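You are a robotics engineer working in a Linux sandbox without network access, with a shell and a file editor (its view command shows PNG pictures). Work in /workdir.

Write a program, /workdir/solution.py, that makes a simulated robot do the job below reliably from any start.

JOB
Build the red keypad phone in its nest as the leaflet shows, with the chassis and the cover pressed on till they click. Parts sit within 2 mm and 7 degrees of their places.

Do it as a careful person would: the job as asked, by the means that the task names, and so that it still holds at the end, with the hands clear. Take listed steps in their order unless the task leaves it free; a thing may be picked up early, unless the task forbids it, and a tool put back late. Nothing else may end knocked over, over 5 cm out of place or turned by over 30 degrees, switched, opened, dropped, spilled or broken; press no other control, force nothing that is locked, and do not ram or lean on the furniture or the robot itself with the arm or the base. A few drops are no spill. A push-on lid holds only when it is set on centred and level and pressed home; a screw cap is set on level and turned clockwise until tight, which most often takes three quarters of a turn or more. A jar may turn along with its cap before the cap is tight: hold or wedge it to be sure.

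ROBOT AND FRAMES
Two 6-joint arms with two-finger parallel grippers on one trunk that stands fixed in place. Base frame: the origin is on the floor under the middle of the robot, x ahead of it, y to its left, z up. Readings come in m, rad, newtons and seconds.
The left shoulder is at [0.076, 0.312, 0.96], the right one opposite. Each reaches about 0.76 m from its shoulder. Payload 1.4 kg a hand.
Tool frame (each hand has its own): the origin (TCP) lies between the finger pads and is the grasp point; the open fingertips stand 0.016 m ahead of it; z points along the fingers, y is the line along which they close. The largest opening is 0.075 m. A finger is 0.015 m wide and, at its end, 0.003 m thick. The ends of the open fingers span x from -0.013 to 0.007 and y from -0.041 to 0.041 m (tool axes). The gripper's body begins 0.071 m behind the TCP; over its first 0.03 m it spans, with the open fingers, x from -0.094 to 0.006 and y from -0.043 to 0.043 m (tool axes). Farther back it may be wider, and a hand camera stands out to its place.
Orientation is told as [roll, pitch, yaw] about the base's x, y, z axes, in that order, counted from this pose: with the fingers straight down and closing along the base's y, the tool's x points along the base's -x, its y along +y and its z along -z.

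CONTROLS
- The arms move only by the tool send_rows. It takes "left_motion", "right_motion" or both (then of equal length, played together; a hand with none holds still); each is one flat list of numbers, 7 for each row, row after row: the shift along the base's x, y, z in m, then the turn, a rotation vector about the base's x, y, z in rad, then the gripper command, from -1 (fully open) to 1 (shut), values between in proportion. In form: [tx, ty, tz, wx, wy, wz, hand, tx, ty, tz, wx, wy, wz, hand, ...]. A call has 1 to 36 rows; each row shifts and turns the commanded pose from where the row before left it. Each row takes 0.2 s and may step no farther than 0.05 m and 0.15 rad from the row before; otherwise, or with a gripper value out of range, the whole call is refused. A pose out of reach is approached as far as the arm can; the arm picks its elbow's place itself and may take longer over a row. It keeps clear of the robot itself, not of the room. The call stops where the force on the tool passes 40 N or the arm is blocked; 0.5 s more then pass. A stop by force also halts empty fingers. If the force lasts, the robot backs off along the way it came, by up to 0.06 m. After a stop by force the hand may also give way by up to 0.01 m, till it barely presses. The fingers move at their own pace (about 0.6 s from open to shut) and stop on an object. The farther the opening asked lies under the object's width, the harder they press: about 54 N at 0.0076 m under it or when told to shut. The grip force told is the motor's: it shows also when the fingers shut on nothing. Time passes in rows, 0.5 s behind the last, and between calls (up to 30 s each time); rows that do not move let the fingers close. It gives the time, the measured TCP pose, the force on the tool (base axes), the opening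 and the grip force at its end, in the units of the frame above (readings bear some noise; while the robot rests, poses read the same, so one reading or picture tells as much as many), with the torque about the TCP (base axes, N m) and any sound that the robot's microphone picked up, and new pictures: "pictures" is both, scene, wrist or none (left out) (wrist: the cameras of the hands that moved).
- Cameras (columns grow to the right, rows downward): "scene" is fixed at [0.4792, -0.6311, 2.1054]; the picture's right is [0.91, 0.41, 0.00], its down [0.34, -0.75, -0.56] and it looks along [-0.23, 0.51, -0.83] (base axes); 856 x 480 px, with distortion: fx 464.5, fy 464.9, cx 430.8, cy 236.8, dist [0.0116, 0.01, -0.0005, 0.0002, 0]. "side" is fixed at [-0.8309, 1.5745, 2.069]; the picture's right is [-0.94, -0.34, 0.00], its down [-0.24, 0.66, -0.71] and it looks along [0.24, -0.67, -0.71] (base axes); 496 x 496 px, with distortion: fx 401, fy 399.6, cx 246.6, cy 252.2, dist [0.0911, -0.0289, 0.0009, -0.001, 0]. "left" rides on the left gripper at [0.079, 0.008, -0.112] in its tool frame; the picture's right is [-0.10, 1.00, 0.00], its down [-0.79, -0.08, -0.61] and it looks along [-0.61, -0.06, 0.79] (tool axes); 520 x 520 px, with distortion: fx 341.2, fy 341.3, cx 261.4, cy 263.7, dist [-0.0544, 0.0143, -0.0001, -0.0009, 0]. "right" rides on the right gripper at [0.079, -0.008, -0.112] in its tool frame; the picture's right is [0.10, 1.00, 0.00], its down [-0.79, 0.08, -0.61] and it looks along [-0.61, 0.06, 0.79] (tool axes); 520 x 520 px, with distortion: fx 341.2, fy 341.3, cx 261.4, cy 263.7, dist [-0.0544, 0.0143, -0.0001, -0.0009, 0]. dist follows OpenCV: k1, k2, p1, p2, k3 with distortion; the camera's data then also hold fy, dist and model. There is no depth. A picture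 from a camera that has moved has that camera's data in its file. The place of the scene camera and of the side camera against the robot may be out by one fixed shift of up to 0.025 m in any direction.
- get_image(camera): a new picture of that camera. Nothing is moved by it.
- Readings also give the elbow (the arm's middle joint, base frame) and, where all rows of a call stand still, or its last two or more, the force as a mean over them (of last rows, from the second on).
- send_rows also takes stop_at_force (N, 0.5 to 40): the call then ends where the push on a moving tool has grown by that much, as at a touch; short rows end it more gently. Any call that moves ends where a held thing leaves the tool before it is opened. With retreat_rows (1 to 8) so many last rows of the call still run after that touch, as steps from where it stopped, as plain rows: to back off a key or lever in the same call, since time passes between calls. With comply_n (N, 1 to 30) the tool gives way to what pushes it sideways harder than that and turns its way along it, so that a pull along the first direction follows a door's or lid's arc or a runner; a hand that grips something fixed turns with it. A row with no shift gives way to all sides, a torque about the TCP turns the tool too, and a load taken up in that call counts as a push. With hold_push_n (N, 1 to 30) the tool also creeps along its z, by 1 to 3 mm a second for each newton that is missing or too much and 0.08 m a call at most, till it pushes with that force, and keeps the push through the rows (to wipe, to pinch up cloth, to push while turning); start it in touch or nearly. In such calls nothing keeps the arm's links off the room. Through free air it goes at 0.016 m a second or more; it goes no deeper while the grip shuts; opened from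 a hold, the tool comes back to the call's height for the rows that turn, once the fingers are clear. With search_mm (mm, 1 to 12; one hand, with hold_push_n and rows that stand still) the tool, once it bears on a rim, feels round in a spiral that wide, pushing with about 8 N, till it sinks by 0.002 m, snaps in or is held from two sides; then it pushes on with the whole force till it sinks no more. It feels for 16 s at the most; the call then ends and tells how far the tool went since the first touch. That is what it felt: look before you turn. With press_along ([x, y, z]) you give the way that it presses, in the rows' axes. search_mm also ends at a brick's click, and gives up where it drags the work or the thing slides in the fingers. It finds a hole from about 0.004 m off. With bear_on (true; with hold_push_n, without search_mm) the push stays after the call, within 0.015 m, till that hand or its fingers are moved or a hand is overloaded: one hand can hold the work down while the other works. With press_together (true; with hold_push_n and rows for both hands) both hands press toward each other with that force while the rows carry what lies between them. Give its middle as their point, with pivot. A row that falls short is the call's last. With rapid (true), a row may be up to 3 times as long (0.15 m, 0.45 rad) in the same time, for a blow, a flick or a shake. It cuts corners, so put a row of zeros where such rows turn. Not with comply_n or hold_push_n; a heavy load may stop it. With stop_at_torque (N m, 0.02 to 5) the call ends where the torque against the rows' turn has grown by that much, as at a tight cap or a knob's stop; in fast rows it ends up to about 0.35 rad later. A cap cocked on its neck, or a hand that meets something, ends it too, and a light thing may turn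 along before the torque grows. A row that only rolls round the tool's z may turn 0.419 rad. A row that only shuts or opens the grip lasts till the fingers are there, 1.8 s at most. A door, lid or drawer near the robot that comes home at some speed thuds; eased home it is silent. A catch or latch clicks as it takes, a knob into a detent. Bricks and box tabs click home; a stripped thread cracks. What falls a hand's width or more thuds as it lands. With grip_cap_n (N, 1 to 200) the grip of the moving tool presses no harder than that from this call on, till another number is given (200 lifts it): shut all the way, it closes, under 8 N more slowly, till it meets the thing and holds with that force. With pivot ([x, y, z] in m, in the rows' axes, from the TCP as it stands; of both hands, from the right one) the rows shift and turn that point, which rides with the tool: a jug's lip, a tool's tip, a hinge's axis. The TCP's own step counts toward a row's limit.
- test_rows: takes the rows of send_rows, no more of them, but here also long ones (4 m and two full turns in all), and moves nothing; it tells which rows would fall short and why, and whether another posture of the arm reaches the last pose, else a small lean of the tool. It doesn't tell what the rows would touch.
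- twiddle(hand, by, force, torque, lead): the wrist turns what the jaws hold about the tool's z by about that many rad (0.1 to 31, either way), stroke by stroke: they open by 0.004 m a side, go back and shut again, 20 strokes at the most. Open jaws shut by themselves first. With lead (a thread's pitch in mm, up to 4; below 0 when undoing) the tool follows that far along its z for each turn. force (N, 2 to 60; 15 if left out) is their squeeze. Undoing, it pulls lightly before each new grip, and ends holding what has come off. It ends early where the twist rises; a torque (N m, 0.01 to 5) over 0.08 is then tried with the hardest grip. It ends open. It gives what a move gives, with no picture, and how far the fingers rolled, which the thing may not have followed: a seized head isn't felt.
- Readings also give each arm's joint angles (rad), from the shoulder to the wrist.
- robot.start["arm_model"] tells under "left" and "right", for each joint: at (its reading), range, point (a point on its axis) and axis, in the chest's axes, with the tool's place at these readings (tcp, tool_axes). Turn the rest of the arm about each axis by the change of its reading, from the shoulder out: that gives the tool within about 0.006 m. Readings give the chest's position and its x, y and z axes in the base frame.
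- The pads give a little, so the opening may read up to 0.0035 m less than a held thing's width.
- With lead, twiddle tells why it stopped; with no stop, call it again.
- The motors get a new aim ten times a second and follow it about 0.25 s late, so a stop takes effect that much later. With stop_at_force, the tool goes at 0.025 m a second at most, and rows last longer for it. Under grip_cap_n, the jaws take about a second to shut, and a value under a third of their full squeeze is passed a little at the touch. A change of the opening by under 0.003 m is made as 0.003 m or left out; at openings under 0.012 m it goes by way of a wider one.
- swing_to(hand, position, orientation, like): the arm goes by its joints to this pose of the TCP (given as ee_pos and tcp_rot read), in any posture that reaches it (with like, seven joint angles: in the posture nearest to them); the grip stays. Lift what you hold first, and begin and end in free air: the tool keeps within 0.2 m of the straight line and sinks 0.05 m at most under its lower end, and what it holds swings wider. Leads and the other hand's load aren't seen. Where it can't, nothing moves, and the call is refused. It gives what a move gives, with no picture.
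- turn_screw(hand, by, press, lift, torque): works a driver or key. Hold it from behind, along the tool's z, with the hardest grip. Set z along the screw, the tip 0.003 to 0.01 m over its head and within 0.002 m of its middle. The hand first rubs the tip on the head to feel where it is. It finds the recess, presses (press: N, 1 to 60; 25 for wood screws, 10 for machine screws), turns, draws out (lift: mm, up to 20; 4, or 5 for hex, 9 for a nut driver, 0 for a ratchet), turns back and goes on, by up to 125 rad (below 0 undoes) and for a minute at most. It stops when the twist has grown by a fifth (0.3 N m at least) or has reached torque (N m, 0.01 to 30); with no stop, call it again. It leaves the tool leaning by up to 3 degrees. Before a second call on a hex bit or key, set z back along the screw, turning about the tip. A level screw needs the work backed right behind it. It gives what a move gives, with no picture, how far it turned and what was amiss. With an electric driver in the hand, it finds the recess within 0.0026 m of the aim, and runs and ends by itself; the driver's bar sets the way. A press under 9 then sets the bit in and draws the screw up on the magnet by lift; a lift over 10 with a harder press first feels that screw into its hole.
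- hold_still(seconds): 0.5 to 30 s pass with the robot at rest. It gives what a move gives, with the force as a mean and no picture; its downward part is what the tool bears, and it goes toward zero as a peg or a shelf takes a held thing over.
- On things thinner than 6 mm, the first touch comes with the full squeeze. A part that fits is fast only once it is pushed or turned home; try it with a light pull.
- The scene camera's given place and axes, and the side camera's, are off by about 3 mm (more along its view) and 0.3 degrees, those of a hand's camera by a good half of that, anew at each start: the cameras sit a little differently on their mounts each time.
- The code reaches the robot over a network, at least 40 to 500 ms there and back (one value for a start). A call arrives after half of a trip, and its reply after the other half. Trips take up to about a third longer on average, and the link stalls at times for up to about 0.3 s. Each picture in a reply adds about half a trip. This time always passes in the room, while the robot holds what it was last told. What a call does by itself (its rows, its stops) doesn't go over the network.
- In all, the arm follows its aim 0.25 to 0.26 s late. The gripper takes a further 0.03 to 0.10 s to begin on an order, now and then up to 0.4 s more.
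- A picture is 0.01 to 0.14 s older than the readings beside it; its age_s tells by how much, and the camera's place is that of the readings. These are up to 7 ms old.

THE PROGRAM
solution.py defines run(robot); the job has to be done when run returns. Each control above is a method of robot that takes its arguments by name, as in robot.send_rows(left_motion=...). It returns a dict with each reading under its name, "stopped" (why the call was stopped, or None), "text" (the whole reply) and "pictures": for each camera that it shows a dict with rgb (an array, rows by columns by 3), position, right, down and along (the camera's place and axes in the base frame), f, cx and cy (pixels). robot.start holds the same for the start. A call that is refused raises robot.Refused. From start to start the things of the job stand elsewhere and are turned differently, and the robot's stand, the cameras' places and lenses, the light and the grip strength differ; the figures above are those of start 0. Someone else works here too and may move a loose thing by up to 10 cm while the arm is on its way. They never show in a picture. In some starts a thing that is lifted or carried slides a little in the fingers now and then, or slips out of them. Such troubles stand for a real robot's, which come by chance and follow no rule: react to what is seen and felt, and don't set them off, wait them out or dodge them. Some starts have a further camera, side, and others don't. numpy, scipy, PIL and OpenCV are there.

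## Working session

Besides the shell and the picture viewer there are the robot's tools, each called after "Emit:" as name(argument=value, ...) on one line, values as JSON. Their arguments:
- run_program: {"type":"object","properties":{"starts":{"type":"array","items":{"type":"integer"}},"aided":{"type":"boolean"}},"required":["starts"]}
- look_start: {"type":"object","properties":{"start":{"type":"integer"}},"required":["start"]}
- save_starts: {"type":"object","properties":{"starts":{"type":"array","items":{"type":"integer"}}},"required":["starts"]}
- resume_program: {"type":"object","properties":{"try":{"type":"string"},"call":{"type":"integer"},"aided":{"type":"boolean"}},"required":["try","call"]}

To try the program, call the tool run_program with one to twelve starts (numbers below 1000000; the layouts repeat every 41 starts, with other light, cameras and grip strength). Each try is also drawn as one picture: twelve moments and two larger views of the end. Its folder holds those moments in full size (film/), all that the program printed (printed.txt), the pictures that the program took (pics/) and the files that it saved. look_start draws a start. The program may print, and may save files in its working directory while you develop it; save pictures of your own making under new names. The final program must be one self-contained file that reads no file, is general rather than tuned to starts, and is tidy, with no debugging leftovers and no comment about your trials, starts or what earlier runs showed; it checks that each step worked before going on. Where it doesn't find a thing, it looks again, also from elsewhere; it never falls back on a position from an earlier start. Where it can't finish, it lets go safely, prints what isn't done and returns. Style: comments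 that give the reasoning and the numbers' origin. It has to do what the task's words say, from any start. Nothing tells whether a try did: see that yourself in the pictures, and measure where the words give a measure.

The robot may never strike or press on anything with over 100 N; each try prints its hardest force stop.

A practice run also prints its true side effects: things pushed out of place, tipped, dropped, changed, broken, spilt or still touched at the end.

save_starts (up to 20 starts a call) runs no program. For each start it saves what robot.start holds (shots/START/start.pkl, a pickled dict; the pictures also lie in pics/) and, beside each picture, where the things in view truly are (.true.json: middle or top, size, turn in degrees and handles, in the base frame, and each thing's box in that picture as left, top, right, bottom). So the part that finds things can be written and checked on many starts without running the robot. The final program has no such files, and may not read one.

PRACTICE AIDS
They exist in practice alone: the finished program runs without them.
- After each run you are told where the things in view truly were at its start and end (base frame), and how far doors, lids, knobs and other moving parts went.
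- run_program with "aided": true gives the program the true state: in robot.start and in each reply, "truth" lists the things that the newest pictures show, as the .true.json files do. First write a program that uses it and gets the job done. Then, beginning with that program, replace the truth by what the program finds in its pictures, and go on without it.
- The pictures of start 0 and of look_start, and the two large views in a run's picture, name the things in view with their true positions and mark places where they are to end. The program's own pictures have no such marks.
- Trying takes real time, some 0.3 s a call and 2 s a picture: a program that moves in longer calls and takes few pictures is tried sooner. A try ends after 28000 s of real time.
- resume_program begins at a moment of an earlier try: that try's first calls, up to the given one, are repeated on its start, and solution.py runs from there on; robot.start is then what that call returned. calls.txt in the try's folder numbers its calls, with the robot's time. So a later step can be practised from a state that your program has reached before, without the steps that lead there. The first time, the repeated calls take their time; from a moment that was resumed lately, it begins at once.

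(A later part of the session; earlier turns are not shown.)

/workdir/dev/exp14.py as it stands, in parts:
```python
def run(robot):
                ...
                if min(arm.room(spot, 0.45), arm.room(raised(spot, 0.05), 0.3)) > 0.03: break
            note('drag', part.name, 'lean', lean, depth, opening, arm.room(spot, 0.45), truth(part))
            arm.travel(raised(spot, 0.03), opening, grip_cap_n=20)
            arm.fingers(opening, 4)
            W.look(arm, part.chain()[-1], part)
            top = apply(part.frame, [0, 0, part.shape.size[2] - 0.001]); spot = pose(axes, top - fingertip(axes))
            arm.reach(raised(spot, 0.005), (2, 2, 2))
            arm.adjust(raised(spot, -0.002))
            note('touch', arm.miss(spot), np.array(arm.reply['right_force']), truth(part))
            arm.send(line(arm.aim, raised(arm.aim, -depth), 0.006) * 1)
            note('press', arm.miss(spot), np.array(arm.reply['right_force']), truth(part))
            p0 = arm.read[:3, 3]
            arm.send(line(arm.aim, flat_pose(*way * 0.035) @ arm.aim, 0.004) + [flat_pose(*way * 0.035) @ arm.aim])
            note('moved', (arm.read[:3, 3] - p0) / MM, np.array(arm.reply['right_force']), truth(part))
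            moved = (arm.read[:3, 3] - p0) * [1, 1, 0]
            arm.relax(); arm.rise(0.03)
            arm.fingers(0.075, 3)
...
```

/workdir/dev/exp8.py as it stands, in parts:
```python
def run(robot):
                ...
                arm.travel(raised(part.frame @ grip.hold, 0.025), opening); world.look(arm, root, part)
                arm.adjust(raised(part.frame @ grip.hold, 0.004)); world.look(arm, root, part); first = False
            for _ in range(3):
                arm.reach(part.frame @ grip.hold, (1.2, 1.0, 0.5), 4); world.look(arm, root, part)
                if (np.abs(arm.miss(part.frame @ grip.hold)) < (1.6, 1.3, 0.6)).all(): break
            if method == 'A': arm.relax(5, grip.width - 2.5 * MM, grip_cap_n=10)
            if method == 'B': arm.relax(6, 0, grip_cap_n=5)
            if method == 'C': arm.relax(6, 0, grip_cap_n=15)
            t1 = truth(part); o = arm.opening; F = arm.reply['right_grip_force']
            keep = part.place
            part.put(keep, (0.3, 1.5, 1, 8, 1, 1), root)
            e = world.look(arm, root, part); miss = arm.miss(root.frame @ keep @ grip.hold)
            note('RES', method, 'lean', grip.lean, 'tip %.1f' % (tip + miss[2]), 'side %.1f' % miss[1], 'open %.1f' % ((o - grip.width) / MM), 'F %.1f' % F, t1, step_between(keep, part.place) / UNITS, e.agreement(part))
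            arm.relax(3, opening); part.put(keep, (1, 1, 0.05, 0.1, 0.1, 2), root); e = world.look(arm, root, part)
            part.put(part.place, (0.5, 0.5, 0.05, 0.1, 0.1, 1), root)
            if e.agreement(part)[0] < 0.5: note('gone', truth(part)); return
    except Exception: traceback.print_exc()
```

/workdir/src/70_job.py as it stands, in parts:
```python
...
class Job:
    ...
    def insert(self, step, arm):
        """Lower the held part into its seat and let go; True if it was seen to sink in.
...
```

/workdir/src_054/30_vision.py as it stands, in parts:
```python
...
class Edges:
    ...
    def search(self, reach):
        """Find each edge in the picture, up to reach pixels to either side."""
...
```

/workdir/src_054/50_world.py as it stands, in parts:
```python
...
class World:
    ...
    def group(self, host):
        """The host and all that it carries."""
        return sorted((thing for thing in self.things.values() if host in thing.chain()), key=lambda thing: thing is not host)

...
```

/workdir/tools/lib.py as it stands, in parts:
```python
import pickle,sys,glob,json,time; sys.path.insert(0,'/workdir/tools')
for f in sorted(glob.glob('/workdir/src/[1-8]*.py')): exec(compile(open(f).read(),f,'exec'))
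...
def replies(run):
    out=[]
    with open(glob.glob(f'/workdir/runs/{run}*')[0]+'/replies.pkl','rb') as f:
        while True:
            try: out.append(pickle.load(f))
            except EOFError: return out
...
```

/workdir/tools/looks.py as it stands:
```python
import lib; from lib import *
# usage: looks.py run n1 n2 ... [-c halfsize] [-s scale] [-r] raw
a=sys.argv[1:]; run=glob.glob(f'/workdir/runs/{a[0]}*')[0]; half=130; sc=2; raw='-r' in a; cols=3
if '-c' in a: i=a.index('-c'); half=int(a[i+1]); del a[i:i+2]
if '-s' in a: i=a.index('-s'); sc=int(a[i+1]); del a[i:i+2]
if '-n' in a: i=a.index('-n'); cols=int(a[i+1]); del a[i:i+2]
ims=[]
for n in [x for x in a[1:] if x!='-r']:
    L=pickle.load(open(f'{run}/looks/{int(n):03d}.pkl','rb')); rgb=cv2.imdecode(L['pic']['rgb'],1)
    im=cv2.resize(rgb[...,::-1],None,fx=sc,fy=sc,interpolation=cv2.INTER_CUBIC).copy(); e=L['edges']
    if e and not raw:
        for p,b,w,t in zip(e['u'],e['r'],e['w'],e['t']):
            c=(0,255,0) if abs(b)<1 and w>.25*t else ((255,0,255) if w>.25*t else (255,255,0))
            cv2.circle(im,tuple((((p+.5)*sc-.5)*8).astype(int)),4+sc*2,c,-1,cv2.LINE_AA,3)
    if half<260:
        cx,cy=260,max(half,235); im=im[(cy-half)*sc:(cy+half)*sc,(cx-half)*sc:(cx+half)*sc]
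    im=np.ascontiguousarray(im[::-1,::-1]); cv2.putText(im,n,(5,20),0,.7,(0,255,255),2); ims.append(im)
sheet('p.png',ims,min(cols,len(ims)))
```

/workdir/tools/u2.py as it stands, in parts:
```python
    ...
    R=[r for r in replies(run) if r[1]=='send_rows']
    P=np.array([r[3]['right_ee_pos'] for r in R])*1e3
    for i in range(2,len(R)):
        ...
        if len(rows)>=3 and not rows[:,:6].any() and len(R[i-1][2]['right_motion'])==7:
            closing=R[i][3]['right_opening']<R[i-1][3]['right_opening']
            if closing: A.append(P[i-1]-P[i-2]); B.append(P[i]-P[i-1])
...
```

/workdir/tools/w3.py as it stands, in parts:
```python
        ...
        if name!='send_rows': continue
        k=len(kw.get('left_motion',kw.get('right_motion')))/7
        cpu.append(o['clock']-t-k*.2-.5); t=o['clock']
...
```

Emit:
run_program(starts=[0,39,37,162,164,174,197,200,121,1], aided=true)

```text
start 0: the program ran to its end; ended at 211 s after 100 calls; force stops 0; side effects: none; picture: runs/056_start0/film.png
truly, at the start (base frame, m): face shell middle [0.364, 0.348, 0.755], turned -106.0 degrees; earpiece middle [0.596, 0.327, 0.752], turned -106.0 degrees; display middle [0.533, 0.344, 0.752], turned -106.0 degrees; keypad middle [0.51, 0.264, 0.752], turned -106.0 degrees; main board middle [0.446, 0.325, 0.751], turned -106.0 degrees; camera middle [0.591, -0.109, 0.753], turned -84.0 degrees; torch lamp middle [0.595, -0.153, 0.753], turned -84.0 degrees; loudspeaker middle [0.536, -0.24, 0.753], turned -84.0 degrees; vibration motor middle [0.6, -0.197, 0.753], turned -84.0 degrees; small battery middle [0.524, -0.126, 0.753], turned -84.0 degrees; aerial middle [0.531, -0.188, 0.753], turned -84.0 degrees; test card middle [0.605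, -0.24, 0.75], turned -84.0 degrees; chassis middle [0.339, -0.117, 0.748], turned -85.0 degrees; battery cover middle [0.462, -0.248, 0.747], turned 77.0 degrees; thumb nut middle [0.369, 0.494, 0.747], turned -90.0 degrees; thumb nut middle [0.369, 0.552, 0.747], turned -90.0 degrees
truly, at the end (base frame, m): face shell middle [0.364, 0.348, 0.755], turned -106.0 degrees; display middle [0.533, 0.344, 0.752], turned -106.0 degrees; keypad middle [0.51, 0.264, 0.752], turned -106.0 degrees; microphone middle [0.574, 0.246, 0.752], turned -106.0 degrees; main board middle [0.446, 0.325, 0.751], turned -106.0 degrees; camera middle [0.59, -0.109, 0.753], turned -84.0 degrees; torch lamp middle [0.595, -0.153, 0.753], turned -84.0 degrees; loudspeaker middle [0.536, -0.239, 0.753], turned -84.0 degrees; vibration motor middle [0.6, -0.196, 0.753], turned -84.0 degrees; small battery middle [0.524, -0.126, 0.753], turned -84.0 degrees; aerial middle [0.53, -0.188, 0.753], turned -84.0 degrees; test card middle [0.606, -0.239, 0.75], turned -83.0 degrees; chassis middle [0.338, -0.117, 0.748], turned -85.0 degrees; battery cover middle [0.461, -0.247, 0.747], turned 77.0 degrees; blue parts mat middle [0.478, -0.187, 0.745], turned -84.0 degrees; thumb nut middle [0.369, 0.494, 0.747], turned -90.0 degrees
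    self.send(aims + aims[-1:], opening, **options)
    ~~~~~~~~~^^^^^^^^^^^^^^^^^^^^^^^^^^^^^^^^^^^^^^
  File "solution.py", line 838, in send
    raise Lost(part)
<run_path>.Lost: the test card is not where it was

start 39: the program ran to its end; ended at 271 s after 145 calls; force stops 0; side effects: none; picture: runs/056_start39/film.png
truly, at the start (base frame, m): face shell middle [0.343, 0.27, 0.755], turned -85.0 degrees; earpiece middle [0.568, 0.332, 0.752], turned -85.0 degrees; display middle [0.503, 0.326, 0.752], turned -85.0 degrees; keypad middle [0.51, 0.243, 0.752], turned -85.0 degrees; main board middle [0.429, 0.278, 0.751], turned -85.0 degrees; loudspeaker middle [0.559, -0.254, 0.753], turned -97.0 degrees; small battery middle [0.573, -0.14, 0.753], turned -97.0 degrees; aerial middle [0.565, -0.202, 0.753], turned -97.0 degrees; test card middle [0.625, -0.27, 0.75], turned -97.0 degrees; chassis middle [0.335, 0.075, 0.746], turned -41.0 degrees; battery cover middle [0.385, -0.17, 0.747], turned 145.0 degrees; thumb nut middle [0.369, 0.494, 0.747], turned -90.0 degrees; thumb nut middle [0.369, 0.552, 0.747], turned -90.0 degrees; stop sleeve middle [0.439, 0.504, 0.752], turned -90.0 degrees; thumb nut middle [0.369, 0.61, 0.747], turned -90.0 degrees; stop sleeve middle [0.439, 0.556, 0.752], turned -90.0 degrees
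truly, at the end (base frame, m): face shell middle [0.343, 0.27, 0.755], turned -85.0 degrees; earpiece middle [0.568, 0.332, 0.752], turned -85.0 degrees; display middle [0.503, 0.326, 0.752], turned -85.0 degrees; keypad middle [0.51, 0.243, 0.752], turned -85.0 degrees; microphone middle [0.576, 0.248, 0.752], turned -85.0 degrees; main board middle [0.429, 0.278, 0.751], turned -85.0 degrees; camera middle [0.642, -0.139, 0.753], turned -97.0 degrees; torch lamp middle [0.636, -0.183, 0.753], turned -97.0 degrees; loudspeaker middle [0.559, -0.253, 0.753], turned -97.0 degrees; vibration motor middle [0.631, -0.226, 0.753], turned -97.0 degrees; small battery middle [0.574, -0.14, 0.753], turned -97.0 degrees; aerial middle [0.565, -0.202, 0.753], turned -97.0 degrees; test card middle [0.627, -0.27, 0.75], turned -96.0 degrees; chassis middle [0.335, 0.075, 0.746], turned -41.0 degrees; battery cover middle [0.385, -0.17, 0.747], turned 145.0 degrees; blue parts mat middle [0.515, -0.189, 0.745], turned -97.0 degrees
    reply = self.robot.send_rows(**{**rows, 'pictures': 'wrist' if first + 36 >= len(aims) else 'none', **options})
  File "solution.py", line 2055, in call
    if s.n > CONFIG.get('most', 1200) or DEV['clock'] > CONFIG.get('clock', 9999): raise RuntimeError('call budget')
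                                                                                   ^^^^^^^^^^^^^^^^^^^^^^^^^^^^^^^^^
RuntimeError: call budget

start 37: the program ran to its end; ended at 98 s after 24 calls; force stops 0; side effects: kp sim is still touched; picture: runs/056_start37/film.png
truly, at the start (base frame, m): face shell middle [0.334, 0.16, 0.755], turned -89.0 degrees; earpiece middle [0.563, 0.208, 0.752], turned -89.0 degrees; display middle [0.497, 0.206, 0.752], turned -89.0 degrees; keypad middle [0.499, 0.122, 0.752], turned -89.0 degrees; microphone middle [0.565, 0.124, 0.752], turned -89.0 degrees; main board middle [0.42, 0.162, 0.751], turned -89.0 degrees; camera middle [0.598, -0.275, 0.753], turned -85.0 degrees; loudspeaker middle [0.541, -0.404, 0.753], turned -85.0 degrees; vibration motor middle [0.605, -0.363, 0.753], turned -85.0 degrees; small battery middle [0.531, -0.291, 0.753], turned -85.0 degrees; aerial middle [0.536, -0.353, 0.753], turned -85.0 degrees; test card middle [0.609, -0.406, 0.75], turned -85.0 degrees; chassis middle [0.396, -0.298, 0.749], turned -38.0 degrees; battery cover middle [0.588, -0.16, 0.744], turned 116.0 degrees; thumb nut middle [0.369, 0.402, 0.747], turned -90.0 degrees; thumb nut middle [0.369, 0.46, 0.747], turned -90.0 degrees
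truly, at the end (base frame, m): face shell middle [0.334, 0.16, 0.755], turned -89.0 degrees; earpiece middle [0.563, 0.208, 0.752], turned -89.0 degrees; display middle [0.497, 0.206, 0.752], turned -89.0 degrees; keypad middle [0.499, 0.122, 0.752], turned -89.0 degrees; microphone middle [0.565, 0.124, 0.752], turned -89.0 degrees; main board middle [0.42, 0.162, 0.751], turned -89.0 degrees; camera middle [0.598, -0.275, 0.753], turned -85.0 degrees; loudspeaker middle [0.541, -0.404, 0.753], turned -85.0 degrees; vibration motor middle [0.605, -0.363, 0.753], turned -85.0 degrees; small battery middle [0.531, -0.291, 0.753], turned -85.0 degrees; aerial middle [0.536, -0.353, 0.753], turned -85.0 degrees; test card middle [0.488, -0.094, 0.779], turned -90.0 degrees; chassis middle [0.396, -0.298, 0.749], turned -38.0 degrees; battery cover middle [0.588, -0.16, 0.744], turned 116.0 degrees; thumb nut middle [0.369, 0.402, 0.747], turned -90.0 degrees; thumb nut middle [0.369, 0.344, 0.747], turned -90.0 degrees
  File "solution.py", line 888, in travel
    aims = self.route(target)
  File "solution.py", line 876, in route
    raise Trouble('it is out of reach')
<run_path>.Trouble: it is out of reach

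start 162: the program ran to its end; ended at 249 s after 98 calls; force stops 0; side effects: none; picture: runs/056_start162/film.png
truly, at the start (base frame, m): face shell middle [0.343, 0.27, 0.755], turned -85.0 degrees; display middle [0.503, 0.326, 0.752], turned -85.0 degrees; keypad middle [0.51, 0.243, 0.752], turned -85.0 degrees; main board middle [0.429, 0.278, 0.751], turned -85.0 degrees; camera middle [0.642, -0.139, 0.753], turned -97.0 degrees; torch lamp middle [0.636, -0.183, 0.753], turned -97.0 degrees; loudspeaker middle [0.559, -0.254, 0.753], turned -97.0 degrees; vibration motor middle [0.631, -0.227, 0.753], turned -97.0 degrees; small battery middle [0.573, -0.14, 0.753], turned -97.0 degrees; aerial middle [0.565, -0.202, 0.753], turned -97.0 degrees; test card middle [0.625, -0.27, 0.75], turned -97.0 degrees; chassis middle [0.335, 0.075, 0.746], turned -41.0 degrees; battery cover middle [0.385, -0.17, 0.747], turned 145.0 degrees; thumb nut middle [0.369, 0.494, 0.747], turned -90.0 degrees; thumb nut middle [0.369, 0.552, 0.747], turned -90.0 degrees; stop sleeve middle [0.439, 0.504, 0.752], turned -90.0 degrees
truly, at the end (base frame, m): face shell middle [0.343, 0.27, 0.755], turned -85.0 degrees; earpiece middle [0.568, 0.332, 0.752], turned -85.0 degrees; display middle [0.503, 0.326, 0.752], turned -85.0 degrees; keypad middle [0.51, 0.243, 0.752], turned -85.0 degrees; microphone middle [0.576, 0.248, 0.752], turned -85.0 degrees; main board middle [0.429, 0.278, 0.751], turned -85.0 degrees; camera middle [0.642, -0.139, 0.753], turned -97.0 degrees; torch lamp middle [0.636, -0.183, 0.753], turned -97.0 degrees; loudspeaker middle [0.559, -0.253, 0.753], turned -97.0 degrees; vibration motor middle [0.631,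 -0.226, 0.753], turned -97.0 degrees; aerial middle [0.565, -0.202, 0.753], turned -97.0 degrees; test card middle [0.625, -0.269, 0.75], turned -97.0 degrees; chassis middle [0.335, 0.075, 0.746], turned -41.0 degrees; battery cover middle [0.385, -0.17, 0.747], turned 145.0 degrees; blue parts mat middle [0.515, -0.189, 0.745], turned -97.0 degrees; thumb nut middle [0.369, 0.494, 0.747], turned -90.0 degrees
done 98 31

start 164: the program ran to its end; ended at 182 s after 94 calls; force stops 0; side effects: kp sim is still touched; picture: runs/056_start164/film.png
truly, at the start (base frame, m): face shell middle [0.363, 0.349, 0.755], turned -106.0 degrees; earpiece middle [0.596, 0.327, 0.752], turned -106.0 degrees; display middle [0.533, 0.345, 0.752], turned -106.0 degrees; keypad middle [0.51, 0.264, 0.752], turned -106.0 degrees; main board middle [0.446, 0.325, 0.751], turned -106.0 degrees; camera middle [0.591, -0.109, 0.753], turned -84.0 degrees; loudspeaker middle [0.536, -0.239, 0.753], turned -84.0 degrees; small battery middle [0.524, -0.126, 0.753], turned -84.0 degrees; aerial middle [0.531, -0.188, 0.753], turned -84.0 degrees; test card middle [0.605, -0.24, 0.75], turned -84.0 degrees; chassis middle [0.339, -0.117, 0.748], turned -85.0 degrees; battery cover middle [0.462, -0.247, 0.747], turned 77.0 degrees; blue parts mat middle [0.467, 0.319, 0.745], turned -106.0 degrees; thumb nut middle [0.369, 0.494, 0.747], turned -90.0 degrees; blue parts mat middle [0.478, -0.187, 0.745], turned -84.0 degrees
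truly, at the end (base frame, m): face shell middle [0.363, 0.349, 0.755], turned -106.0 degrees; earpiece middle [0.596, 0.327, 0.752], turned -106.0 degrees; display middle [0.533, 0.345, 0.752], turned -106.0 degrees; keypad middle [0.51, 0.264, 0.752], turned -106.0 degrees; microphone middle [0.574, 0.246, 0.752], turned -106.0 degrees; main board middle [0.446, 0.325, 0.751], turned -106.0 degrees; camera middle [0.59, -0.109, 0.753], turned -84.0 degrees; torch lamp middle [0.595, -0.153, 0.753], turned -84.0 degrees; loudspeaker middle [0.536, -0.239, 0.753], turned -84.0 degrees; vibration motor middle [0.6, -0.197, 0.753], turned -84.0 degrees; small battery middle [0.524, -0.126, 0.753], turned -84.0 degrees; aerial middle [0.53, -0.188, 0.753], turned -84.0 degrees; test card middle [0.598, -0.241, 0.752], turned -83.0 degrees; chassis middle [0.338, -0.116, 0.748], turned -86.0 degrees; battery cover middle [0.461, -0.247, 0.747], turned 77.0 degrees; blue parts mat middle [0.478, -0.187, 0.745], turned -84.0 degrees
    look()
    ~~~~^^
  File "solution.py", line 1578, in look
    raise Lost(part)
<run_path>.Lost: the test card is not where it was

start 174: the program ran to its end; ended at 208 s after 97 calls; force stops 0; side effects: none; picture: runs/056_start174/film.png
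truly, at the start (base frame, m): face shell middle [0.35, 0.287, 0.755], turned -102.0 degrees; display middle [0.519, 0.295, 0.752], turned -102.0 degrees; keypad middle [0.502, 0.213, 0.752], turned -102.0 degrees; microphone middle [0.567, 0.199, 0.752], turned -102.0 degrees; main board middle [0.434, 0.269, 0.751], turned -102.0 degrees; camera middle [0.603, -0.104, 0.753], turned -92.0 degrees; torch lamp middle [0.601, -0.148, 0.753], turned -92.0 degrees; loudspeaker middle [0.53, -0.225, 0.753], turned -92.0 degrees; small battery middle [0.534, -0.111, 0.753], turned -92.0 degrees; aerial middle [0.532, -0.173, 0.753], turned -92.0 degrees; test card middle [0.598, -0.236, 0.75], turned -92.0 degrees; chassis middle [0.35, 0.034, 0.746], turned 40.0 degrees; battery cover middle [0.375, -0.254, 0.747], turned -41.0 degrees; thumb nut middle [0.369, 0.552, 0.747], turned -90.0 degrees; thumb nut middle [0.369, 0.494, 0.747], turned -90.0 degrees; thumb nut middle [0.369, 0.61, 0.747], turned -90.0 degrees
truly, at the end (base frame, m): face shell middle [0.35, 0.287, 0.755], turned -102.0 degrees; earpiece middle [0.584, 0.282, 0.752], turned -102.0 degrees; display middle [0.519, 0.295, 0.752], turned -102.0 degrees; keypad middle [0.502, 0.213, 0.752], turned -102.0 degrees; microphone middle [0.567, 0.199, 0.752], turned -102.0 degrees; main board middle [0.434, 0.269, 0.751], turned -102.0 degrees; camera middle [0.603, -0.104, 0.753], turned -92.0 degrees; torch lamp middle [0.601, -0.148, 0.753], turned -92.0 degrees; loudspeaker middle [0.53, -0.225, 0.753], turned -92.0 degrees; vibration motor middle [0.6, -0.192, 0.753], turned -92.0 degrees; small battery middle [0.534, -0.111, 0.753], turned -92.0 degrees; aerial middle [0.532, -0.173, 0.753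], turned -92.0 degrees; test card middle [0.599, -0.234, 0.75], turned -91.0 degrees; chassis middle [0.35, 0.034, 0.746], turned 40.0 degrees; battery cover middle [0.375, -0.254, 0.747], turned -41.0 degrees; blue parts mat middle [0.48, -0.165, 0.745], turned -92.0 degrees
done 97 34

start 197: the program ran to its end; ended at 215 s after 84 calls; force stops 0; side effects: none; picture: runs/056_start197/film.png
truly, at the start (base frame, m): face shell middle [0.381, 0.254, 0.755], turned -98.0 degrees; earpiece middle [0.615, 0.263, 0.752], turned -98.0 degrees; display middle [0.55, 0.272, 0.752], turned -98.0 degrees; keypad middle [0.538, 0.189, 0.752], turned -98.0 degrees; main board middle [0.466, 0.242, 0.751], turned -98.0 degrees; loudspeaker middle [0.516, -0.266, 0.753], turned -90.0 degrees; small battery middle [0.516, -0.152, 0.753], turned -90.0 degrees; aerial middle [0.516, -0.214, 0.753], turned -90.0 degrees; test card middle [0.584, -0.274, 0.75], turned -90.0 degrees; chassis middle [0.322, -0.283, 0.748], turned -117.0 degrees; battery cover middle [0.693, -0.3, 0.744], turned -103.0 degrees; thumb nut middle [0.369, 0.444, 0.747], turned -90.0 degrees; thumb nut middle [0.369, 0.502, 0.747], turned -90.0 degrees; thumb nut middle [0.369, 0.56, 0.747], turned -90.0 degrees; stop sleeve middle [0.439, 0.454, 0.752], turned -90.0 degrees; stop sleeve middle [0.439, 0.506, 0.752], turned -90.0 degrees
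truly, at the end (base frame, m): face shell middle [0.381, 0.254, 0.755], turned -98.0 degrees; earpiece middle [0.615, 0.263, 0.752], turned -98.0 degrees; display middle [0.55, 0.272, 0.752], turned -98.0 degrees; keypad middle [0.538, 0.189, 0.752], turned -98.0 degrees; microphone middle [0.603, 0.179, 0.752], turned -98.0 degrees; main board middle [0.466, 0.242, 0.751], turned -98.0 degrees; camera middle [0.584, -0.142, 0.753], turned -90.0 degrees; torch lamp middle [0.584, -0.186, 0.753], turned -90.0 degrees; loudspeaker middle [0.516, -0.266, 0.753], turned -90.0 degrees; vibration motor middle [0.584, -0.23, 0.753], turned -90.0 degrees; small battery middle [0.516, -0.152, 0.753], turned -90.0 degrees; aerial middle [0.516, -0.214, 0.753], turned -90.0 degrees; test card middle [0.588, -0.274, 0.75], turned -90.0 degrees; chassis middle [0.322, -0.283, 0.748], turned -117.0 degrees; battery cover middle [0.693, -0.3, 0.744], turned -103.0 degrees; blue parts mat middle [0.464, -0.208, 0.745], turned -90.0 degrees
done 84 31

start 200: the program ran to its end; ended at 221 s after 92 calls; force stops 2, the hardest at 40 N; side effects: kp sim is still touched; picture: runs/056_start200/film.png
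truly, at the start (base frame, m): face shell middle [0.362, 0.293, 0.755], turned -92.0 degrees; earpiece middle [0.593, 0.327, 0.752], turned -92.0 degrees; display middle [0.527, 0.329, 0.752], turned -92.0 degrees; keypad middle [0.524, 0.245, 0.752], turned -92.0 degrees; main board middle [0.448, 0.29, 0.751], turned -92.0 degrees; camera middle [0.622, -0.101, 0.753], turned -98.0 degrees; loudspeaker middle [0.538, -0.214, 0.753], turned -98.0 degrees; vibration motor middle [0.61, -0.188, 0.753], turned -98.0 degrees; small battery middle [0.554, -0.101, 0.753], turned -98.0 degrees; aerial middle [0.545, -0.163, 0.753], turned -98.0 degrees; test card middle [0.604, -0.232, 0.75], turned -98.0 degrees; chassis middle [0.501, -0.283, 0.747], turned 17.0 degrees; battery cover middle [0.36, 0.033, 0.744], turned -158.0 degrees; thumb nut middle [0.369, 0.494, 0.747], turned -90.0 degrees; thumb nut middle [0.369, 0.552, 0.747], turned -90.0 degrees; thumb nut middle [0.369, 0.61, 0.747], turned -90.0 degrees
truly, at the end (base frame, m): face shell middle [0.362, 0.293, 0.755], turned -92.0 degrees; earpiece middle [0.593, 0.327, 0.752], turned -92.0 degrees; display middle [0.527, 0.329, 0.752], turned -92.0 degrees; keypad middle [0.524, 0.245, 0.752], turned -92.0 degrees; microphone middle [0.59, 0.243, 0.752], turned -92.0 degrees; main board middle [0.448, 0.29, 0.751], turned -92.0 degrees; camera middle [0.622, -0.101, 0.753], turned -98.0 degrees; loudspeaker middle [0.537, -0.214, 0.753], turned -98.0 degrees; small battery middle [0.553, -0.101, 0.753], turned -98.0 degrees; aerial middle [0.545, -0.163, 0.753], turned -98.0 degrees; chassis middle [0.501, -0.283, 0.747], turned 17.0 degrees; battery cover middle [0.36, 0.033, 0.744], turned -158.0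 degrees; blue parts mat middle [0.494, -0.149, 0.745], turned -98.0 degrees; thumb nut middle [0.369, 0.494, 0.747], turned -90.0 degrees; thumb nut middle [0.369, 0.552, 0.747], turned -90.0 degrees; stop sleeve middle [0.439, 0.504, 0.752], turned -90.0 degrees
    look()
    ~~~~^^
  File "solution.py", line 1578, in look
    raise Lost(part)
<run_path>.Lost: the test card is not where it was

start 121: the program ran to its end; ended at 205 s after 75 calls; force stops 0; side effects: kp mat b is still touched; kp sim is still touched; picture: runs/056_start121/film.png
truly, at the start (base frame, m): face shell middle [0.343, 0.27, 0.755], turned -85.0 degrees; display middle [0.503, 0.326, 0.752], turned -85.0 degrees; keypad middle [0.51, 0.243, 0.752], turned -85.0 degrees; main board middle [0.429, 0.278, 0.751], turned -85.0 degrees; camera middle [0.642, -0.139, 0.753], turned -97.0 degrees; torch lamp middle [0.636, -0.183, 0.753], turned -97.0 degrees; loudspeaker middle [0.559, -0.254, 0.753], turned -97.0 degrees; vibration motor middle [0.631, -0.227, 0.753], turned -97.0 degrees; small battery middle [0.573, -0.14, 0.753], turned -97.0 degrees; aerial middle [0.565, -0.202, 0.753], turned -97.0 degrees; test card middle [0.625, -0.27, 0.75], turned -97.0 degrees; chassis middle [0.335, 0.075, 0.746], turned -41.0 degrees; battery cover middle [0.385, -0.17, 0.747], turned 145.0 degrees; thumb nut middle [0.369, 0.494, 0.747], turned -90.0 degrees; thumb nut middle [0.369, 0.552, 0.747], turned -90.0 degrees; stop sleeve middle [0.439, 0.504, 0.752], turned -90.0 degrees
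truly, at the end (base frame, m): face shell middle [0.343, 0.27, 0.755], turned -85.0 degrees; earpiece middle [0.568, 0.332, 0.752], turned -85.0 degrees; display middle [0.503, 0.326, 0.752], turned -85.0 degrees; keypad middle [0.51, 0.243, 0.752], turned -85.0 degrees; microphone middle [0.576, 0.248, 0.752], turned -85.0 degrees; main board middle [0.429, 0.278, 0.751], turned -85.0 degrees; camera middle [0.642, -0.139, 0.753], turned -97.0 degrees; torch lamp middle [0.636, -0.183, 0.753], turned -97.0 degrees; loudspeaker middle [0.558, -0.253, 0.753], turned -97.0 degrees; vibration motor middle [0.63, -0.226, 0.753], turned -97.0 degrees; small battery middle [0.573, -0.14, 0.753], turned -97.0 degrees; aerial middle [0.565, -0.202, 0.753], turned -97.0 degrees; test card middle [0.617, -0.266, 0.759], turned -99.0 degrees; chassis middle [0.335, 0.075, 0.746], turned -41.0 degrees; battery cover middle [0.385, -0.17, 0.747], turned 145.0 degrees; blue parts mat middle [0.514, -0.189, 0.745], turned -97.0 degrees
    look()
    ~~~~^^
  File "solution.py", line 1578, in look
    raise Lost(part)
<run_path>.Lost: the test card is not where it was

start 1: the program ran to its end; ended at 230 s after 101 calls; force stops 0; side effects: none; picture: runs/056_start1/film.png
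truly, at the start (base frame, m): face shell middle [0.309, 0.392, 0.755], turned -99.0 degrees; earpiece middle [0.543, 0.4, 0.752], turned -99.0 degrees; display middle [0.478, 0.409, 0.752], turned -99.0 degrees; keypad middle [0.465, 0.326, 0.752], turned -99.0 degrees; main board middle [0.394, 0.379, 0.751], turned -99.0 degrees; loudspeaker middle [0.503, -0.176, 0.753], turned -77.0 degrees; vibration motor middle [0.561, -0.126, 0.753], turned -77.0 degrees; small battery middle [0.477, -0.065, 0.753], turned -77.0 degrees; aerial middle [0.491, -0.125, 0.753], turned -77.0 degrees; test card middle [0.571, -0.168, 0.75], turned -77.0 degrees; chassis middle [0.294, 0.164, 0.746], turned -125.0 degrees; battery cover middle [0.389, -0.081, 0.747], turned 82.0 degrees; blue parts mat middle [0.416, 0.376, 0.745], turned -99.0 degrees; blue parts mat middle [0.439, -0.131, 0.745], turned -77.0 degrees
truly, at the end (base frame, m): face shell middle [0.309, 0.392, 0.755], turned -99.0 degrees; earpiece middle [0.543, 0.4, 0.752], turned -99.0 degrees; display middle [0.478, 0.409, 0.752], turned -99.0 degrees; keypad middle [0.465, 0.326, 0.752], turned -99.0 degrees; microphone middle [0.53, 0.317, 0.752], turned -99.0 degrees; main board middle [0.394, 0.379, 0.751], turned -99.0 degrees; camera middle [0.541, -0.04, 0.753], turned -77.0 degrees; torch lamp middle [0.551, -0.083, 0.753], turned -77.0 degrees; loudspeaker middle [0.503, -0.176, 0.753], turned -77.0 degrees; vibration motor middle [0.561, -0.126, 0.753], turned -77.0 degrees; small battery middle [0.477, -0.065, 0.753], turned -77.0 degrees; aerial middle [0.491, -0.125, 0.753], turned -77.0 degrees; test card middle [0.571, -0.168, 0.75], turned -77.0 degrees; chassis middle [0.294, 0.164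, 0.746], turned -125.0 degrees; battery cover middle [0.389, -0.081, 0.747], turned 82.0 degrees; blue parts mat middle [0.439, -0.131, 0.745], turned -77.0 degrees
done 101 31
```

```bash
cd /workdir && for d in runs/056*; do echo "== $d"; grep -v -E 'make out|weak look' $d/log.txt | sed -E 's/ +/ /g; s/^\[[0-9]+\|([0-9]+)\|[0-9]+\]/\1/' | awk '/ pick /{p=$0; next} {if ($2=="held") {sub(/.* pick /,"",p); sub(/\].*/,"]",p); printf "%s ", p}; print}' | grep -v ' back ' | cut -c1-165; done
```

```text
== runs/056_start0
6 grip right 180 20 12 [ 606.0 -241.4]
[ 0.4 -1.0 0.7] 10 held [-0.1 -0.3 0.6 -0.1 1.9 0.3] slant 0.28 (1 87) opening -1.35 14.20 T[602 -240 10 y-84 t1]
11 over [475.9 61.4 778.9] [-4.8 -6.2 16.9 0.1 1.1 0.4] slid [-0.0 -0.1 -0.0 -0.3 0.4 0.1] T[478 64 39 y-90 t1]
13 grip right 180 20 12 [ 607.7 -242.1]
[ 0.7 -1.1 0.5] 17 held [-1.4 -0.6 2.1 10.4 0.8 0.5] slant 4.27 (1 85) opening -0.75 15.70 T[604 -241 10 y-85 t10]
[ 0.2 -1.2 0.5] 20 held [ 0.1 -0.3 0.4 1.2 1.7 -0.5] slant 0.44 (1 86) opening -1.35 13.70 T[603 -241 10 y-84 t0]
22 grip right 180 20 12 [ 607.9 -239.3]
[1.0 0.3 0.4] 26 held [-0.9 0.4 -0.4 -5.9 1.4 0.0] slant 2.59 (1 88) opening -1.95 1.20 T[606 -238 9 y-83 t6]
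[ 0.8 -1.4 0.4] 29 held [-0.6 -0.3 0.5 -1.2 1.1 0.4] slant 0.73 (1 87) opening -1.35 14.40 T[606 -238 10 y-83 t2]
29 reply: stopped in row 2 (right hand): the held thing left the tool; the commanded pose is now the measured one
== runs/056_start1
6 grip right 180 20 3 [ 570.9 -169.5]
[-0.7 0.2 0.9] 10 held [ 1.0 -0.3 -0.7 -1.5 1.7 -0.1] slant 0.64 (1 88) opening -0.75 15.30 T[571 -168 11 y-77 t2]
11 over [434.6 101.6 774.0] [ 4.6 0.5 12.0 -0.1 -0.3 2.1] slid [-0.0 -0.2 0.0 -0.1 -0.1 -0.3] T[434 105 34 y-88 t2]
13 grip right 180 20 3 [ 568.7 -170.1]
[ 1.4 -0.3 -1.2] 17 held [-1.2 -0.3 1.1 -0.4 1.8 0.2] slant 0.37 (1 87) opening -0.75 14.70 T[567 -169 10 y-78 t1]
19 grip right 180 20 3 [ 571.0 -167.5]
[0.5 0.1 0.1] 23 held [-0.7 -0.3 0.5 0.4 1.9 0.1] slant 0.02 (0.99 87) opening -0.75 15.30 T[570 -167 10 y-77 t0]
25 grip right 180 20 3 [ 569.6 -167.5]
[0.6 0.0 0.6] 29 held [-0.6 -0.3 -0.4 -1.4 1.7 0.5] slant 0.58 (1 88) opening -0.75 14.50 T[570 -167 10 y-77 t2]
== runs/056_start121
6 grip right 180 20 9 [ 625.0 -269.2]
[1.5 0.2 0.1] 10 held [-1.5 -0.5 1.3 0.2 1.8 0.4] slant 0.02 (1 86) opening -1.05 12.80 T[623 -270 11 y-98 t0]
11 over [486.1 62.0 776.3] [ 1.5 2.0 14.3 0.9 -0.9 0.7] slid [-0.0 -0.2 0.0 -0.1 -0.1 -0.3] T[486 58 36 y-89 t2]
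13 grip right 180 20 9 [ 624.4 -269.2]
[ 1.5 -0.4 -0.1] 17 held [-2.0 -0.5 1.0 -7.3 1.9 0.1] slant 3.15 (1 85) opening -1.65 13.10 T[623 -270 10 y-97 t7]
[ 1.3 0.1 -0.2] 20 held [-0.8 -0.4 0.9 1.7 1.9 0.1] slant 0.72 (1 88) opening -1.05 14.30 T[622 -270 10 y-97 t1]
22 grip right 180 20 9 [ 622.8 -267.5]
[ 1.8 -1.3 -0.3] 26 held [-1.9 -1.8 1.3 0.8 0.2 0.4] slant 0.29 (0.06 4) opening -3.05 0.20 T[618 -266 10 y-97 t50]
== runs/056_start162
6 grip right 180 20 9 [ 625.1 -269.0]
[0.5 0.4 0.3] 10 held [-0.2 -0.2 -0.4 -0.5 1.2 0.2] slant 0.31 (0.99 86) opening -1.15 13.70 T[625 -270 10 y-97 t1]
11 over [486.5 57.9 773.1] [ 5.4 2.8 11.1 0.5 -1.6 0.5] slid [-0.0 -0.1 0.0 -0.3 -0.4 0.1] T[487 54 33 y-89 t3]
13 grip right 180 20 9 [ 624.7 -268.2]
[ 2.2 -0.5 0.3] 17 held [-2.2 -0.3 0.2 0.9 1.6 0.4] slant 0.25 (1 86) opening -1.15 14.70 T[623 -269 10 y-97 t0]
19 grip right 180 20 9 [ 624.6 -268.3]
[ 0.5 -1.3 0.2] 23 held [-0.9 -0.2 0.1 0.1 1.5 0.2] slant 0.09 (0.98 86) opening -1.15 14.50 T[625 -270 10 y-97 t0]
25 grip right 180 20 9 [ 624.7 -268.7]
[ 1.1 -1.4 0.2] 29 held [-1.7 -0.4 0.6 -2.4 1.9 0.5] slant 1.21 (0.99 85) opening -1.35 14.00 T[623 -269 10 y-97 t3]
== runs/056_start164
6 grip right 180 20 12 [ 606.1 -241.7]
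[1.3 0.3 0.3] 10 held [-1.5 -0.4 1.2 -5.3 2.0 0.1] slant 2.47 (0.99 86) opening -1.85 13.80 T[601 -240 10 y-84 t6]
[ 1.1 -0.6 0.3] 13 held [-0.9 -0.1 -0.0 -0.8 1.7 -0.4] slant 0.58 (1 89) opening -1.05 15.40 T[601 -241 10 y-86 t1]
14 over [479.5 63.2 778.7] [-3.1 -4.1 16.7 -0.2 1.2 -0.6] slid [-0.0 -0.1 0.1 0.2 -0.5 -0.7] T[480 68 38 y-92 t2]
16 grip right 180 20 9 [ 606.3 -242.0]
[-0.9 -0.8 -0.1] 20 held [ 1.4 -0.4 0.9 0.9 2.1 -0.2] slant 0.27 (1 86) opening -1.05 13.70 T[603 -240 10 y-84 t1]
22 grip right 180 20 12 [ 606.9 -241.1]
== runs/056_start174
6 grip right 180 20 6 [ 598.2 -236.5]
[ 0.7 -1.2 -0.5] 10 held [-0.6 -0.4 1.1 -2.1 1.6 0.2] slant 1.09 (0.99 85) opening -1.05 15.50 T[597 -236 10 y-92 t3]
11 over [481.6 60.6 775.4] [-0.1 -0.6 13.4 -0.0 -3.8 -0.4] slid [-0.0 -0.2 0.3 -0.4 -2.6 -0.4] T[483 60 35 y-90 t3]
13 grip right 180 20 6 [ 597.8 -235.9]
[ 0.8 -0.8 -0.0] 17 held [-0.5 -0.3 0.8 0.4 1.7 0.2] slant 0.17 (0.99 85) opening -1.05 11.20 T[598 -235 10 y-93 t0]
19 grip right 180 20 6 [ 598.5 -236.2]
[1.5 0.0 0.0] 23 held [-1.5 -0.3 0.5 0.4 1.5 0.8] slant 0.07 (0.99 87) opening -1.05 16.00 T[597 -235 11 y-93 t1]
25 grip right 180 20 6 [ 599.4 -235.1]
[ 0.9 0.2 -0.3] 29 held [-1.3 -0.5 1.9 -8.2 1.3 0.1] slant 3.73 (0.98 84) opening -1.35 13.10 T[597 -234 10 y-93 t9]
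[ 0.5 -0.5 0.0] 32 held [-0.3 -0.4 0.5 -1.1 1.7 -0.2] slant 0.61 (0.99 85) opening -1.05 14.80 T[597 -235 10 y-93 t2]
== runs/056_start197
6 grip right 180 10 6 [ 582.6 -276.9]
[-1.3 -0.9 0.8] 10 held [ 1.5 -0.3 0.1 2.8 1.3 0.2] slant 1.34 (1 87) opening -0.65 13.90 T[585 -274 10 y-90 t3]
11 over [489.3 6.0 773.2] [ 1.5 4.1 11.2 0.4 -1.9 -0.2] slid [-0.0 -0.2 0.1 0.5 -1.5 -0.0] T[488 8 33 y-90 t2]
13 grip right 180 10 6 [ 581.7 -278.0]
[ 1.7 0.5 -0.6] 17 held [-1.3 -0.3 0.9 0.6 1.2 0.2] slant 0.15 (1 87) opening -0.65 9.20 T[583 -275 10 y-90 t0]
19 grip right 180 10 6 [ 582.8 -276.4]
[ 0.1 -1.4 -0.7] 23 held [-0.1 -0.4 1.7 1.4 1.5 -0.1] slant 0.58 (1 86) opening -0.85 14.90 T[583 -273 10 y-90 t1]
25 grip right 180 10 6 [ 582.1 -276.8]
[ 1.1 -0.1 -0.8] 29 held [-1.0 3.2 1.9 -0.1 -0.3 0.4] slant 0.08 (0.07 9) opening -1.85 0.20 T[591 -273 3 y-94 t70]
== runs/056_start200
6 grip right 180 20 3 [ 604.3 -231.5]
[-0.5 0.3 -0.7] 10 held [ 0.8 -0.3 0.4 2.5 1.6 0.2] slant 1.22 (1 85) opening -0.75 14.30 T[604 -232 10 y-98 t3]
11 over [483.0 56.7 774.0] [ 6.6 -1.0 12.0 0.1 -1.4 1.4] slid [-0.0 -0.2 0.2 -0.2 -0.9 -0.2] T[483 53 34 y-89 t2]
13 grip right 180 20 6 [ 603.8 -230.3]
[-0.7 1.3 -0.4] 17 held [ 0.7 -0.4 1.3 3.5 1.3 -0.4] slant 1.30 (0.99 85) opening -0.75 13.70 T[600 -230 11 y-99 t2]
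19 grip right 180 20 3 [ 602.4 -230.6]
[ 1.0 -0.1 -0.8] 23 held [ 0.0 -0.3 -1.1 2.8 1.1 -0.1] slant 1.22 (0.99 87) opening -0.75 13.70 T[602 -231 10 y-98 t3]
24 reply: stopped in row 2 (right hand): the force on the tool passed its limit at 40 N (the readings are from after the stop); the commanded pose is now the measure
25 grip right 180 20 6 [ 603.9 -232.1]
25 reply: stopped in row 4 (right hand): the force on the tool passed its limit at 40 N (the readings are from after the stop); the commanded pose is now the measure
== runs/056_start37
6 grip right 180 0 6 [ 608.0 -407.2]
[ 1.2 -0.1 -0.2] 10 held [-1.0 -0.4 0.9 2.3 1.1 0.2] slant 0.90 (0.96 89) opening -0.35 9.30 T[608 -407 10 y-85 t3]
11 over [487.7 -93.2 777.5] [ 3.4 3.4 15.5 1.1 0.6 -0.0] slid [ 0.0 -0.2 -0.1 0.5 0.8 0.1] T[488 -94 38 y-90 t2]
== runs/056_start39
6 grip right 180 20 9 [ 625.7 -268.5]
[ 0.1 -0.4 -0.5] 10 held [ 0.1 -0.5 1.3 -3.6 1.5 0.2] slant 1.57 (1 86) opening -1.35 13.30 T[624 -270 10 y-97 t4]
11 over [486.1 58.6 774.4] [ 4.7 2.5 12.4 0.4 -1.8 0.4] slid [-0.0 -0.2 0.0 -0.3 -0.3 -0.1] T[487 55 34 y-90 t3]
13 grip right 180 20 6 [ 624.0 -268.1]
[ 0.9 0.8 -1.1] 17 held [-0.9 -0.4 1.3 -4.2 1.6 0.2] slant 1.84 (1 86) opening -1.05 12.60 T[623 -270 10 y-100 t5]
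19 grip right 180 20 9 [ 626.7 -267.7]
[ 0.7 -0.5 0.2] 23 held [ -2.2 -0.6 2.3 -11.0 1.8 -0.3] slant 4.92 (0.99 86) opening -2.15 11.60 T[624 -270 10 y-97 t12]
25 reply: stopped in row 2 (right hand): the held thing left the tool; the commanded pose is now the measured one
[ 0.3 -0.6 0.7] 26 held [-0.3 0.9 -0.2 -4.5 -0.2 -0.6] slant 1.81 (0.43 34) opening -3.85 0.00 T[626 -272 8 y-95 t26]
[0.0 0.6 0.3] 29 held [ 0.6 2.2 -4.8 1.5 1.2 0.5] slant 0.81 (0.95 90) opening -3.55 0.10 T[630 -272 10 y-93 t0]
[-0.2 -1.8 0.1] 32 held [ 0.3 -0.3 1.1 0.4 1.9 -2.1] slant 0.02 (0.97 84) opening -1.05 14.40 T[628 -272 10 y-92 t3]
34 grip right 180 20 9 [ 625.8 -268.2]
[ 1.3 0.0 -0.2] 38 held [-1.4 -0.5 1.8 -0.7 2.1 -0.0] slant 0.50 (0.99 85) opening -1.05 12.20 T[624 -270 10 y-95 t1]
```

```bash
cd /workdir && cat > /tmp/an2.py <<'E'
import glob,re,sys,collections,numpy as np
rows=[]
for f in sorted(glob.glob(f'/workdir/runs/055*/log.txt')):
    for l in open(f):
        if ' X ' not in l or 'first' not in l: continue
        m=re.search(r'X (\d+) (-?\d+) roll (\d+) (.*?) bend ([\d.]+) \[(.*?)\] first (\S+) (\S+)',l); T=[int(t) for t in re.findall(r't(\d+)\]',l)]
        if len(T)<2 or min(T[0],180-T[0])>2: continue
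        t=abs(T[1]-T[0]); rise=float(re.search(r' rise (-?[\d.]+) open',l).group(1))
        rows.append((int(m[1])%180>0,float(m[8]),t,rise,float(m[7]),float(m[6].split()[1])))
for a in (1,0):
    print('across' if a else 'ends')
    for lo,hi in ((-1,0.35),(0.35,0.9),(0.9,1.6),(1.6,9)):
        print('  gap',lo,hi,sorted(r[2] for r in rows if r[0]==a and lo<=r[1]<hi))
    for lo,hi in ((-9,-0.8),(-0.8,0.8),(0.8,9)):
        print('  rise',lo,hi,sorted(r[2] for r in rows if r[0]==a and lo<=r[3]<hi))
E
python /tmp/an2.py; python - <<'E'
import sys; sys.path.insert(0,'/workdir/tools')
from lib import *
for run,look in (('056_start121',26),('056_start197',29),('056_start39',23),('056_start200',24)):
    L=pickle.load(open(f'runs/{run}/looks/{look:03d}.pkl','rb')); R=replies(run); c=L['calls']
    print(run)
    for n,name,kw,o in R[c-4:c+(3 if '200' in run else 0)]:
        print('  ',n,np.array(o['right_ee_pos'])*1000,o['right_opening'],o['right_grip_force'],o['right_force'],np.round(o['right_joint angles'],2), len(kw.get('right_motion',[]))//7)
E
python tools/looks.py 056_start121 25 26 -c 90 -s 3 -r -n 2 && cp view/p.png view/a.png && python tools/looks.py 056_start197 28 29 -c 90 -s 3 -r -n 2 && python -c "
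import cv2,numpy as np
cv2.imwrite('view/p.png',np.hstack([cv2.imread('view/a.png'),cv2.imread('view/p.png')])[:,:][::1])"
```

```text
across
  gap -1 0.35 [0, 1, 10]
  gap 0.35 0.9 [0, 0, 0, 0, 1, 2, 5, 180]
  gap 0.9 1.6 [0, 0, 0, 0, 0, 0, 0, 0, 0, 0, 0, 0, 0, 0, 1, 1, 1, 1, 1, 1, 1, 2, 2, 2, 2, 3, 4, 4, 4, 5, 5, 6, 6, 6, 6, 7, 7, 7, 7, 7, 8, 8, 8, 8, 9, 9, 10, 10, 11, 12, 12, 16, 17, 22, 23, 42, 116]
  gap 1.6 9 [0, 0, 0, 1, 4, 4, 7, 8, 20, 87, 115]
  rise -9 -0.8 [0, 10, 87, 180]
  rise -0.8 0.8 [0, 0, 0, 0, 0, 0, 0, 0, 0, 0, 0, 0, 0, 0, 1, 1, 1, 1, 1, 1, 1, 1, 2, 2, 3, 4, 4, 5, 5, 5, 6, 6, 6, 6, 7, 7, 8, 8, 9, 10, 10, 12, 17, 23, 42, 115]
  rise 0.8 9 [0, 0, 0, 0, 0, 0, 0, 1, 1, 2, 2, 2, 4, 4, 4, 7, 7, 7, 7, 8, 8, 8, 9, 11, 12, 16, 20, 22, 116]
ends
  gap -1 0.35 [0, 0]
  gap 0.35 0.9 []
  gap 0.9 1.6 [0, 0, 0, 1, 1, 1, 1, 1, 1, 2, 2, 2, 3, 3, 4, 4, 7, 8, 8]
  gap 1.6 9 [0, 2, 5]
  rise -9 -0.8 []
  rise -0.8 0.8 [0, 0, 0, 0, 0, 1, 1, 1, 1, 2, 2, 2, 3, 3, 4, 4, 7, 8, 8]
  rise 0.8 9 [0, 1, 1, 2, 5]
056_start121
   71 [ 621.2 -273.4  765.8] 0.0347 0.0 [-2.4, 0.5, -0.2] [ 0.04  1.16  0.    0.88  0.83  1.31 -1.35] 1
   72 [ 620.7 -272.6  765.5] 0.0318 0.0 [0.9, -0.2, 2.4] [ 0.04  1.16  0.    0.88  0.84  1.31 -1.35] 1
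   73 [ 620.7 -272.6  765.5] 0.0318 0.2 [1.1, 0.4, 1.3] [ 0.04  1.16  0.    0.88  0.84  1.31 -1.35] 1
   74 [ 620.  -272.8  764.6] 0.0218 0.2 [-0.6, -0.7, 1.2] [ 0.04  1.18  0.    0.86  0.85  1.31 -1.35] 6
056_start197
   76 [ 580.9 -280.2  761.1] 0.032 0.1 [-2.0, -0.1, 0.0] [ 0.05  1.12  0.    0.96  0.96  1.36 -1.48] 1
   77 [ 581.8 -279.6  762. ] 0.035 0.1 [7.7, 1.0, 0.3] [ 0.06  1.12  0.    0.97  0.94  1.36 -1.48] 1
   78 [ 581.5 -280.   761.5] 0.035 0.0 [2.1, -0.3, 0.9] [ 0.05  1.12  0.    0.97  0.94  1.36 -1.48] 1
   79 [ 580.5 -279.4  760.8] 0.023 0.2 [2.4, 0.2, 1.1] [ 0.05  1.11  0.    0.98  0.94  1.36 -1.47] 6
056_start39
   70 [ 623.5 -273.8  766.4] 0.0358 0.0 [-0.7, -0.1, -0.2] [ 0.04  1.2   0.    0.82  0.88  1.3  -1.37] 1
   71 [ 623.2 -273.3  766.3] 0.0328 0.0 [0.0, -0.3, 0.5] [ 0.04  1.2   0.    0.81  0.89  1.3  -1.36] 1
   72 [ 623.2 -273.3  766.2] 0.0328 0.1 [0.4, 0.0, -0.3] [ 0.04  1.2   0.    0.81  0.89  1.3  -1.36] 1
   73 [ 621.2 -273.7  764.9] 0.0227 11.6 [-2.2, 0.7, 1.0] [ 0.04  1.19  0.    0.83  0.88  1.3  -1.37] 6
056_start200
   72 [ 607.4 -231.6  767.1] 0.0352 0.1 [-1.9, 0.1, 0.2] [ 0.11  1.16  0.    0.88  0.89  1.26 -1.38] 1
   73 [ 607.4 -231.6  767.1] 0.0352 0.1 [-2.7, 0.1, 0.2] [ 0.11  1.16  0.    0.88  0.89  1.26 -1.38] 1
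   74 [ 608.2 -231.   769.6] 0.0241 13.7 [-3.4, 0.2, 0.0] [ 0.11  1.16  0.    0.87  0.9   1.26 -1.39] 6
   75 [ 608.7 -230.9  784. ] 0.0241 14.8 [-10.2, 0.2, -1.1] [ 0.11  1.23  0.    0.66  1.08  1.27 -1.38] 2
   76 [ 638.8 -227.   803.5] 0.0241 13.8 [-4.4, -0.2, 5.0] [ 0.11  1.32  0.    0.43  1.13  1.26 -1.4 ] 6
   77 [ 616.1 -229.8  772.4] 0.0241 13.8 [-10.3, -1.3, 1.7] [ 0.11  1.34  0.    0.48  1.16  1.26 -1.39] 2
   78 [ 621.6 -230.3  781.5] 0.0241 14.0 [4.6, 0.2, -1.2] [ 0.11  1.31  0.    0.51  1.13  1.27 -1.39] 3
```

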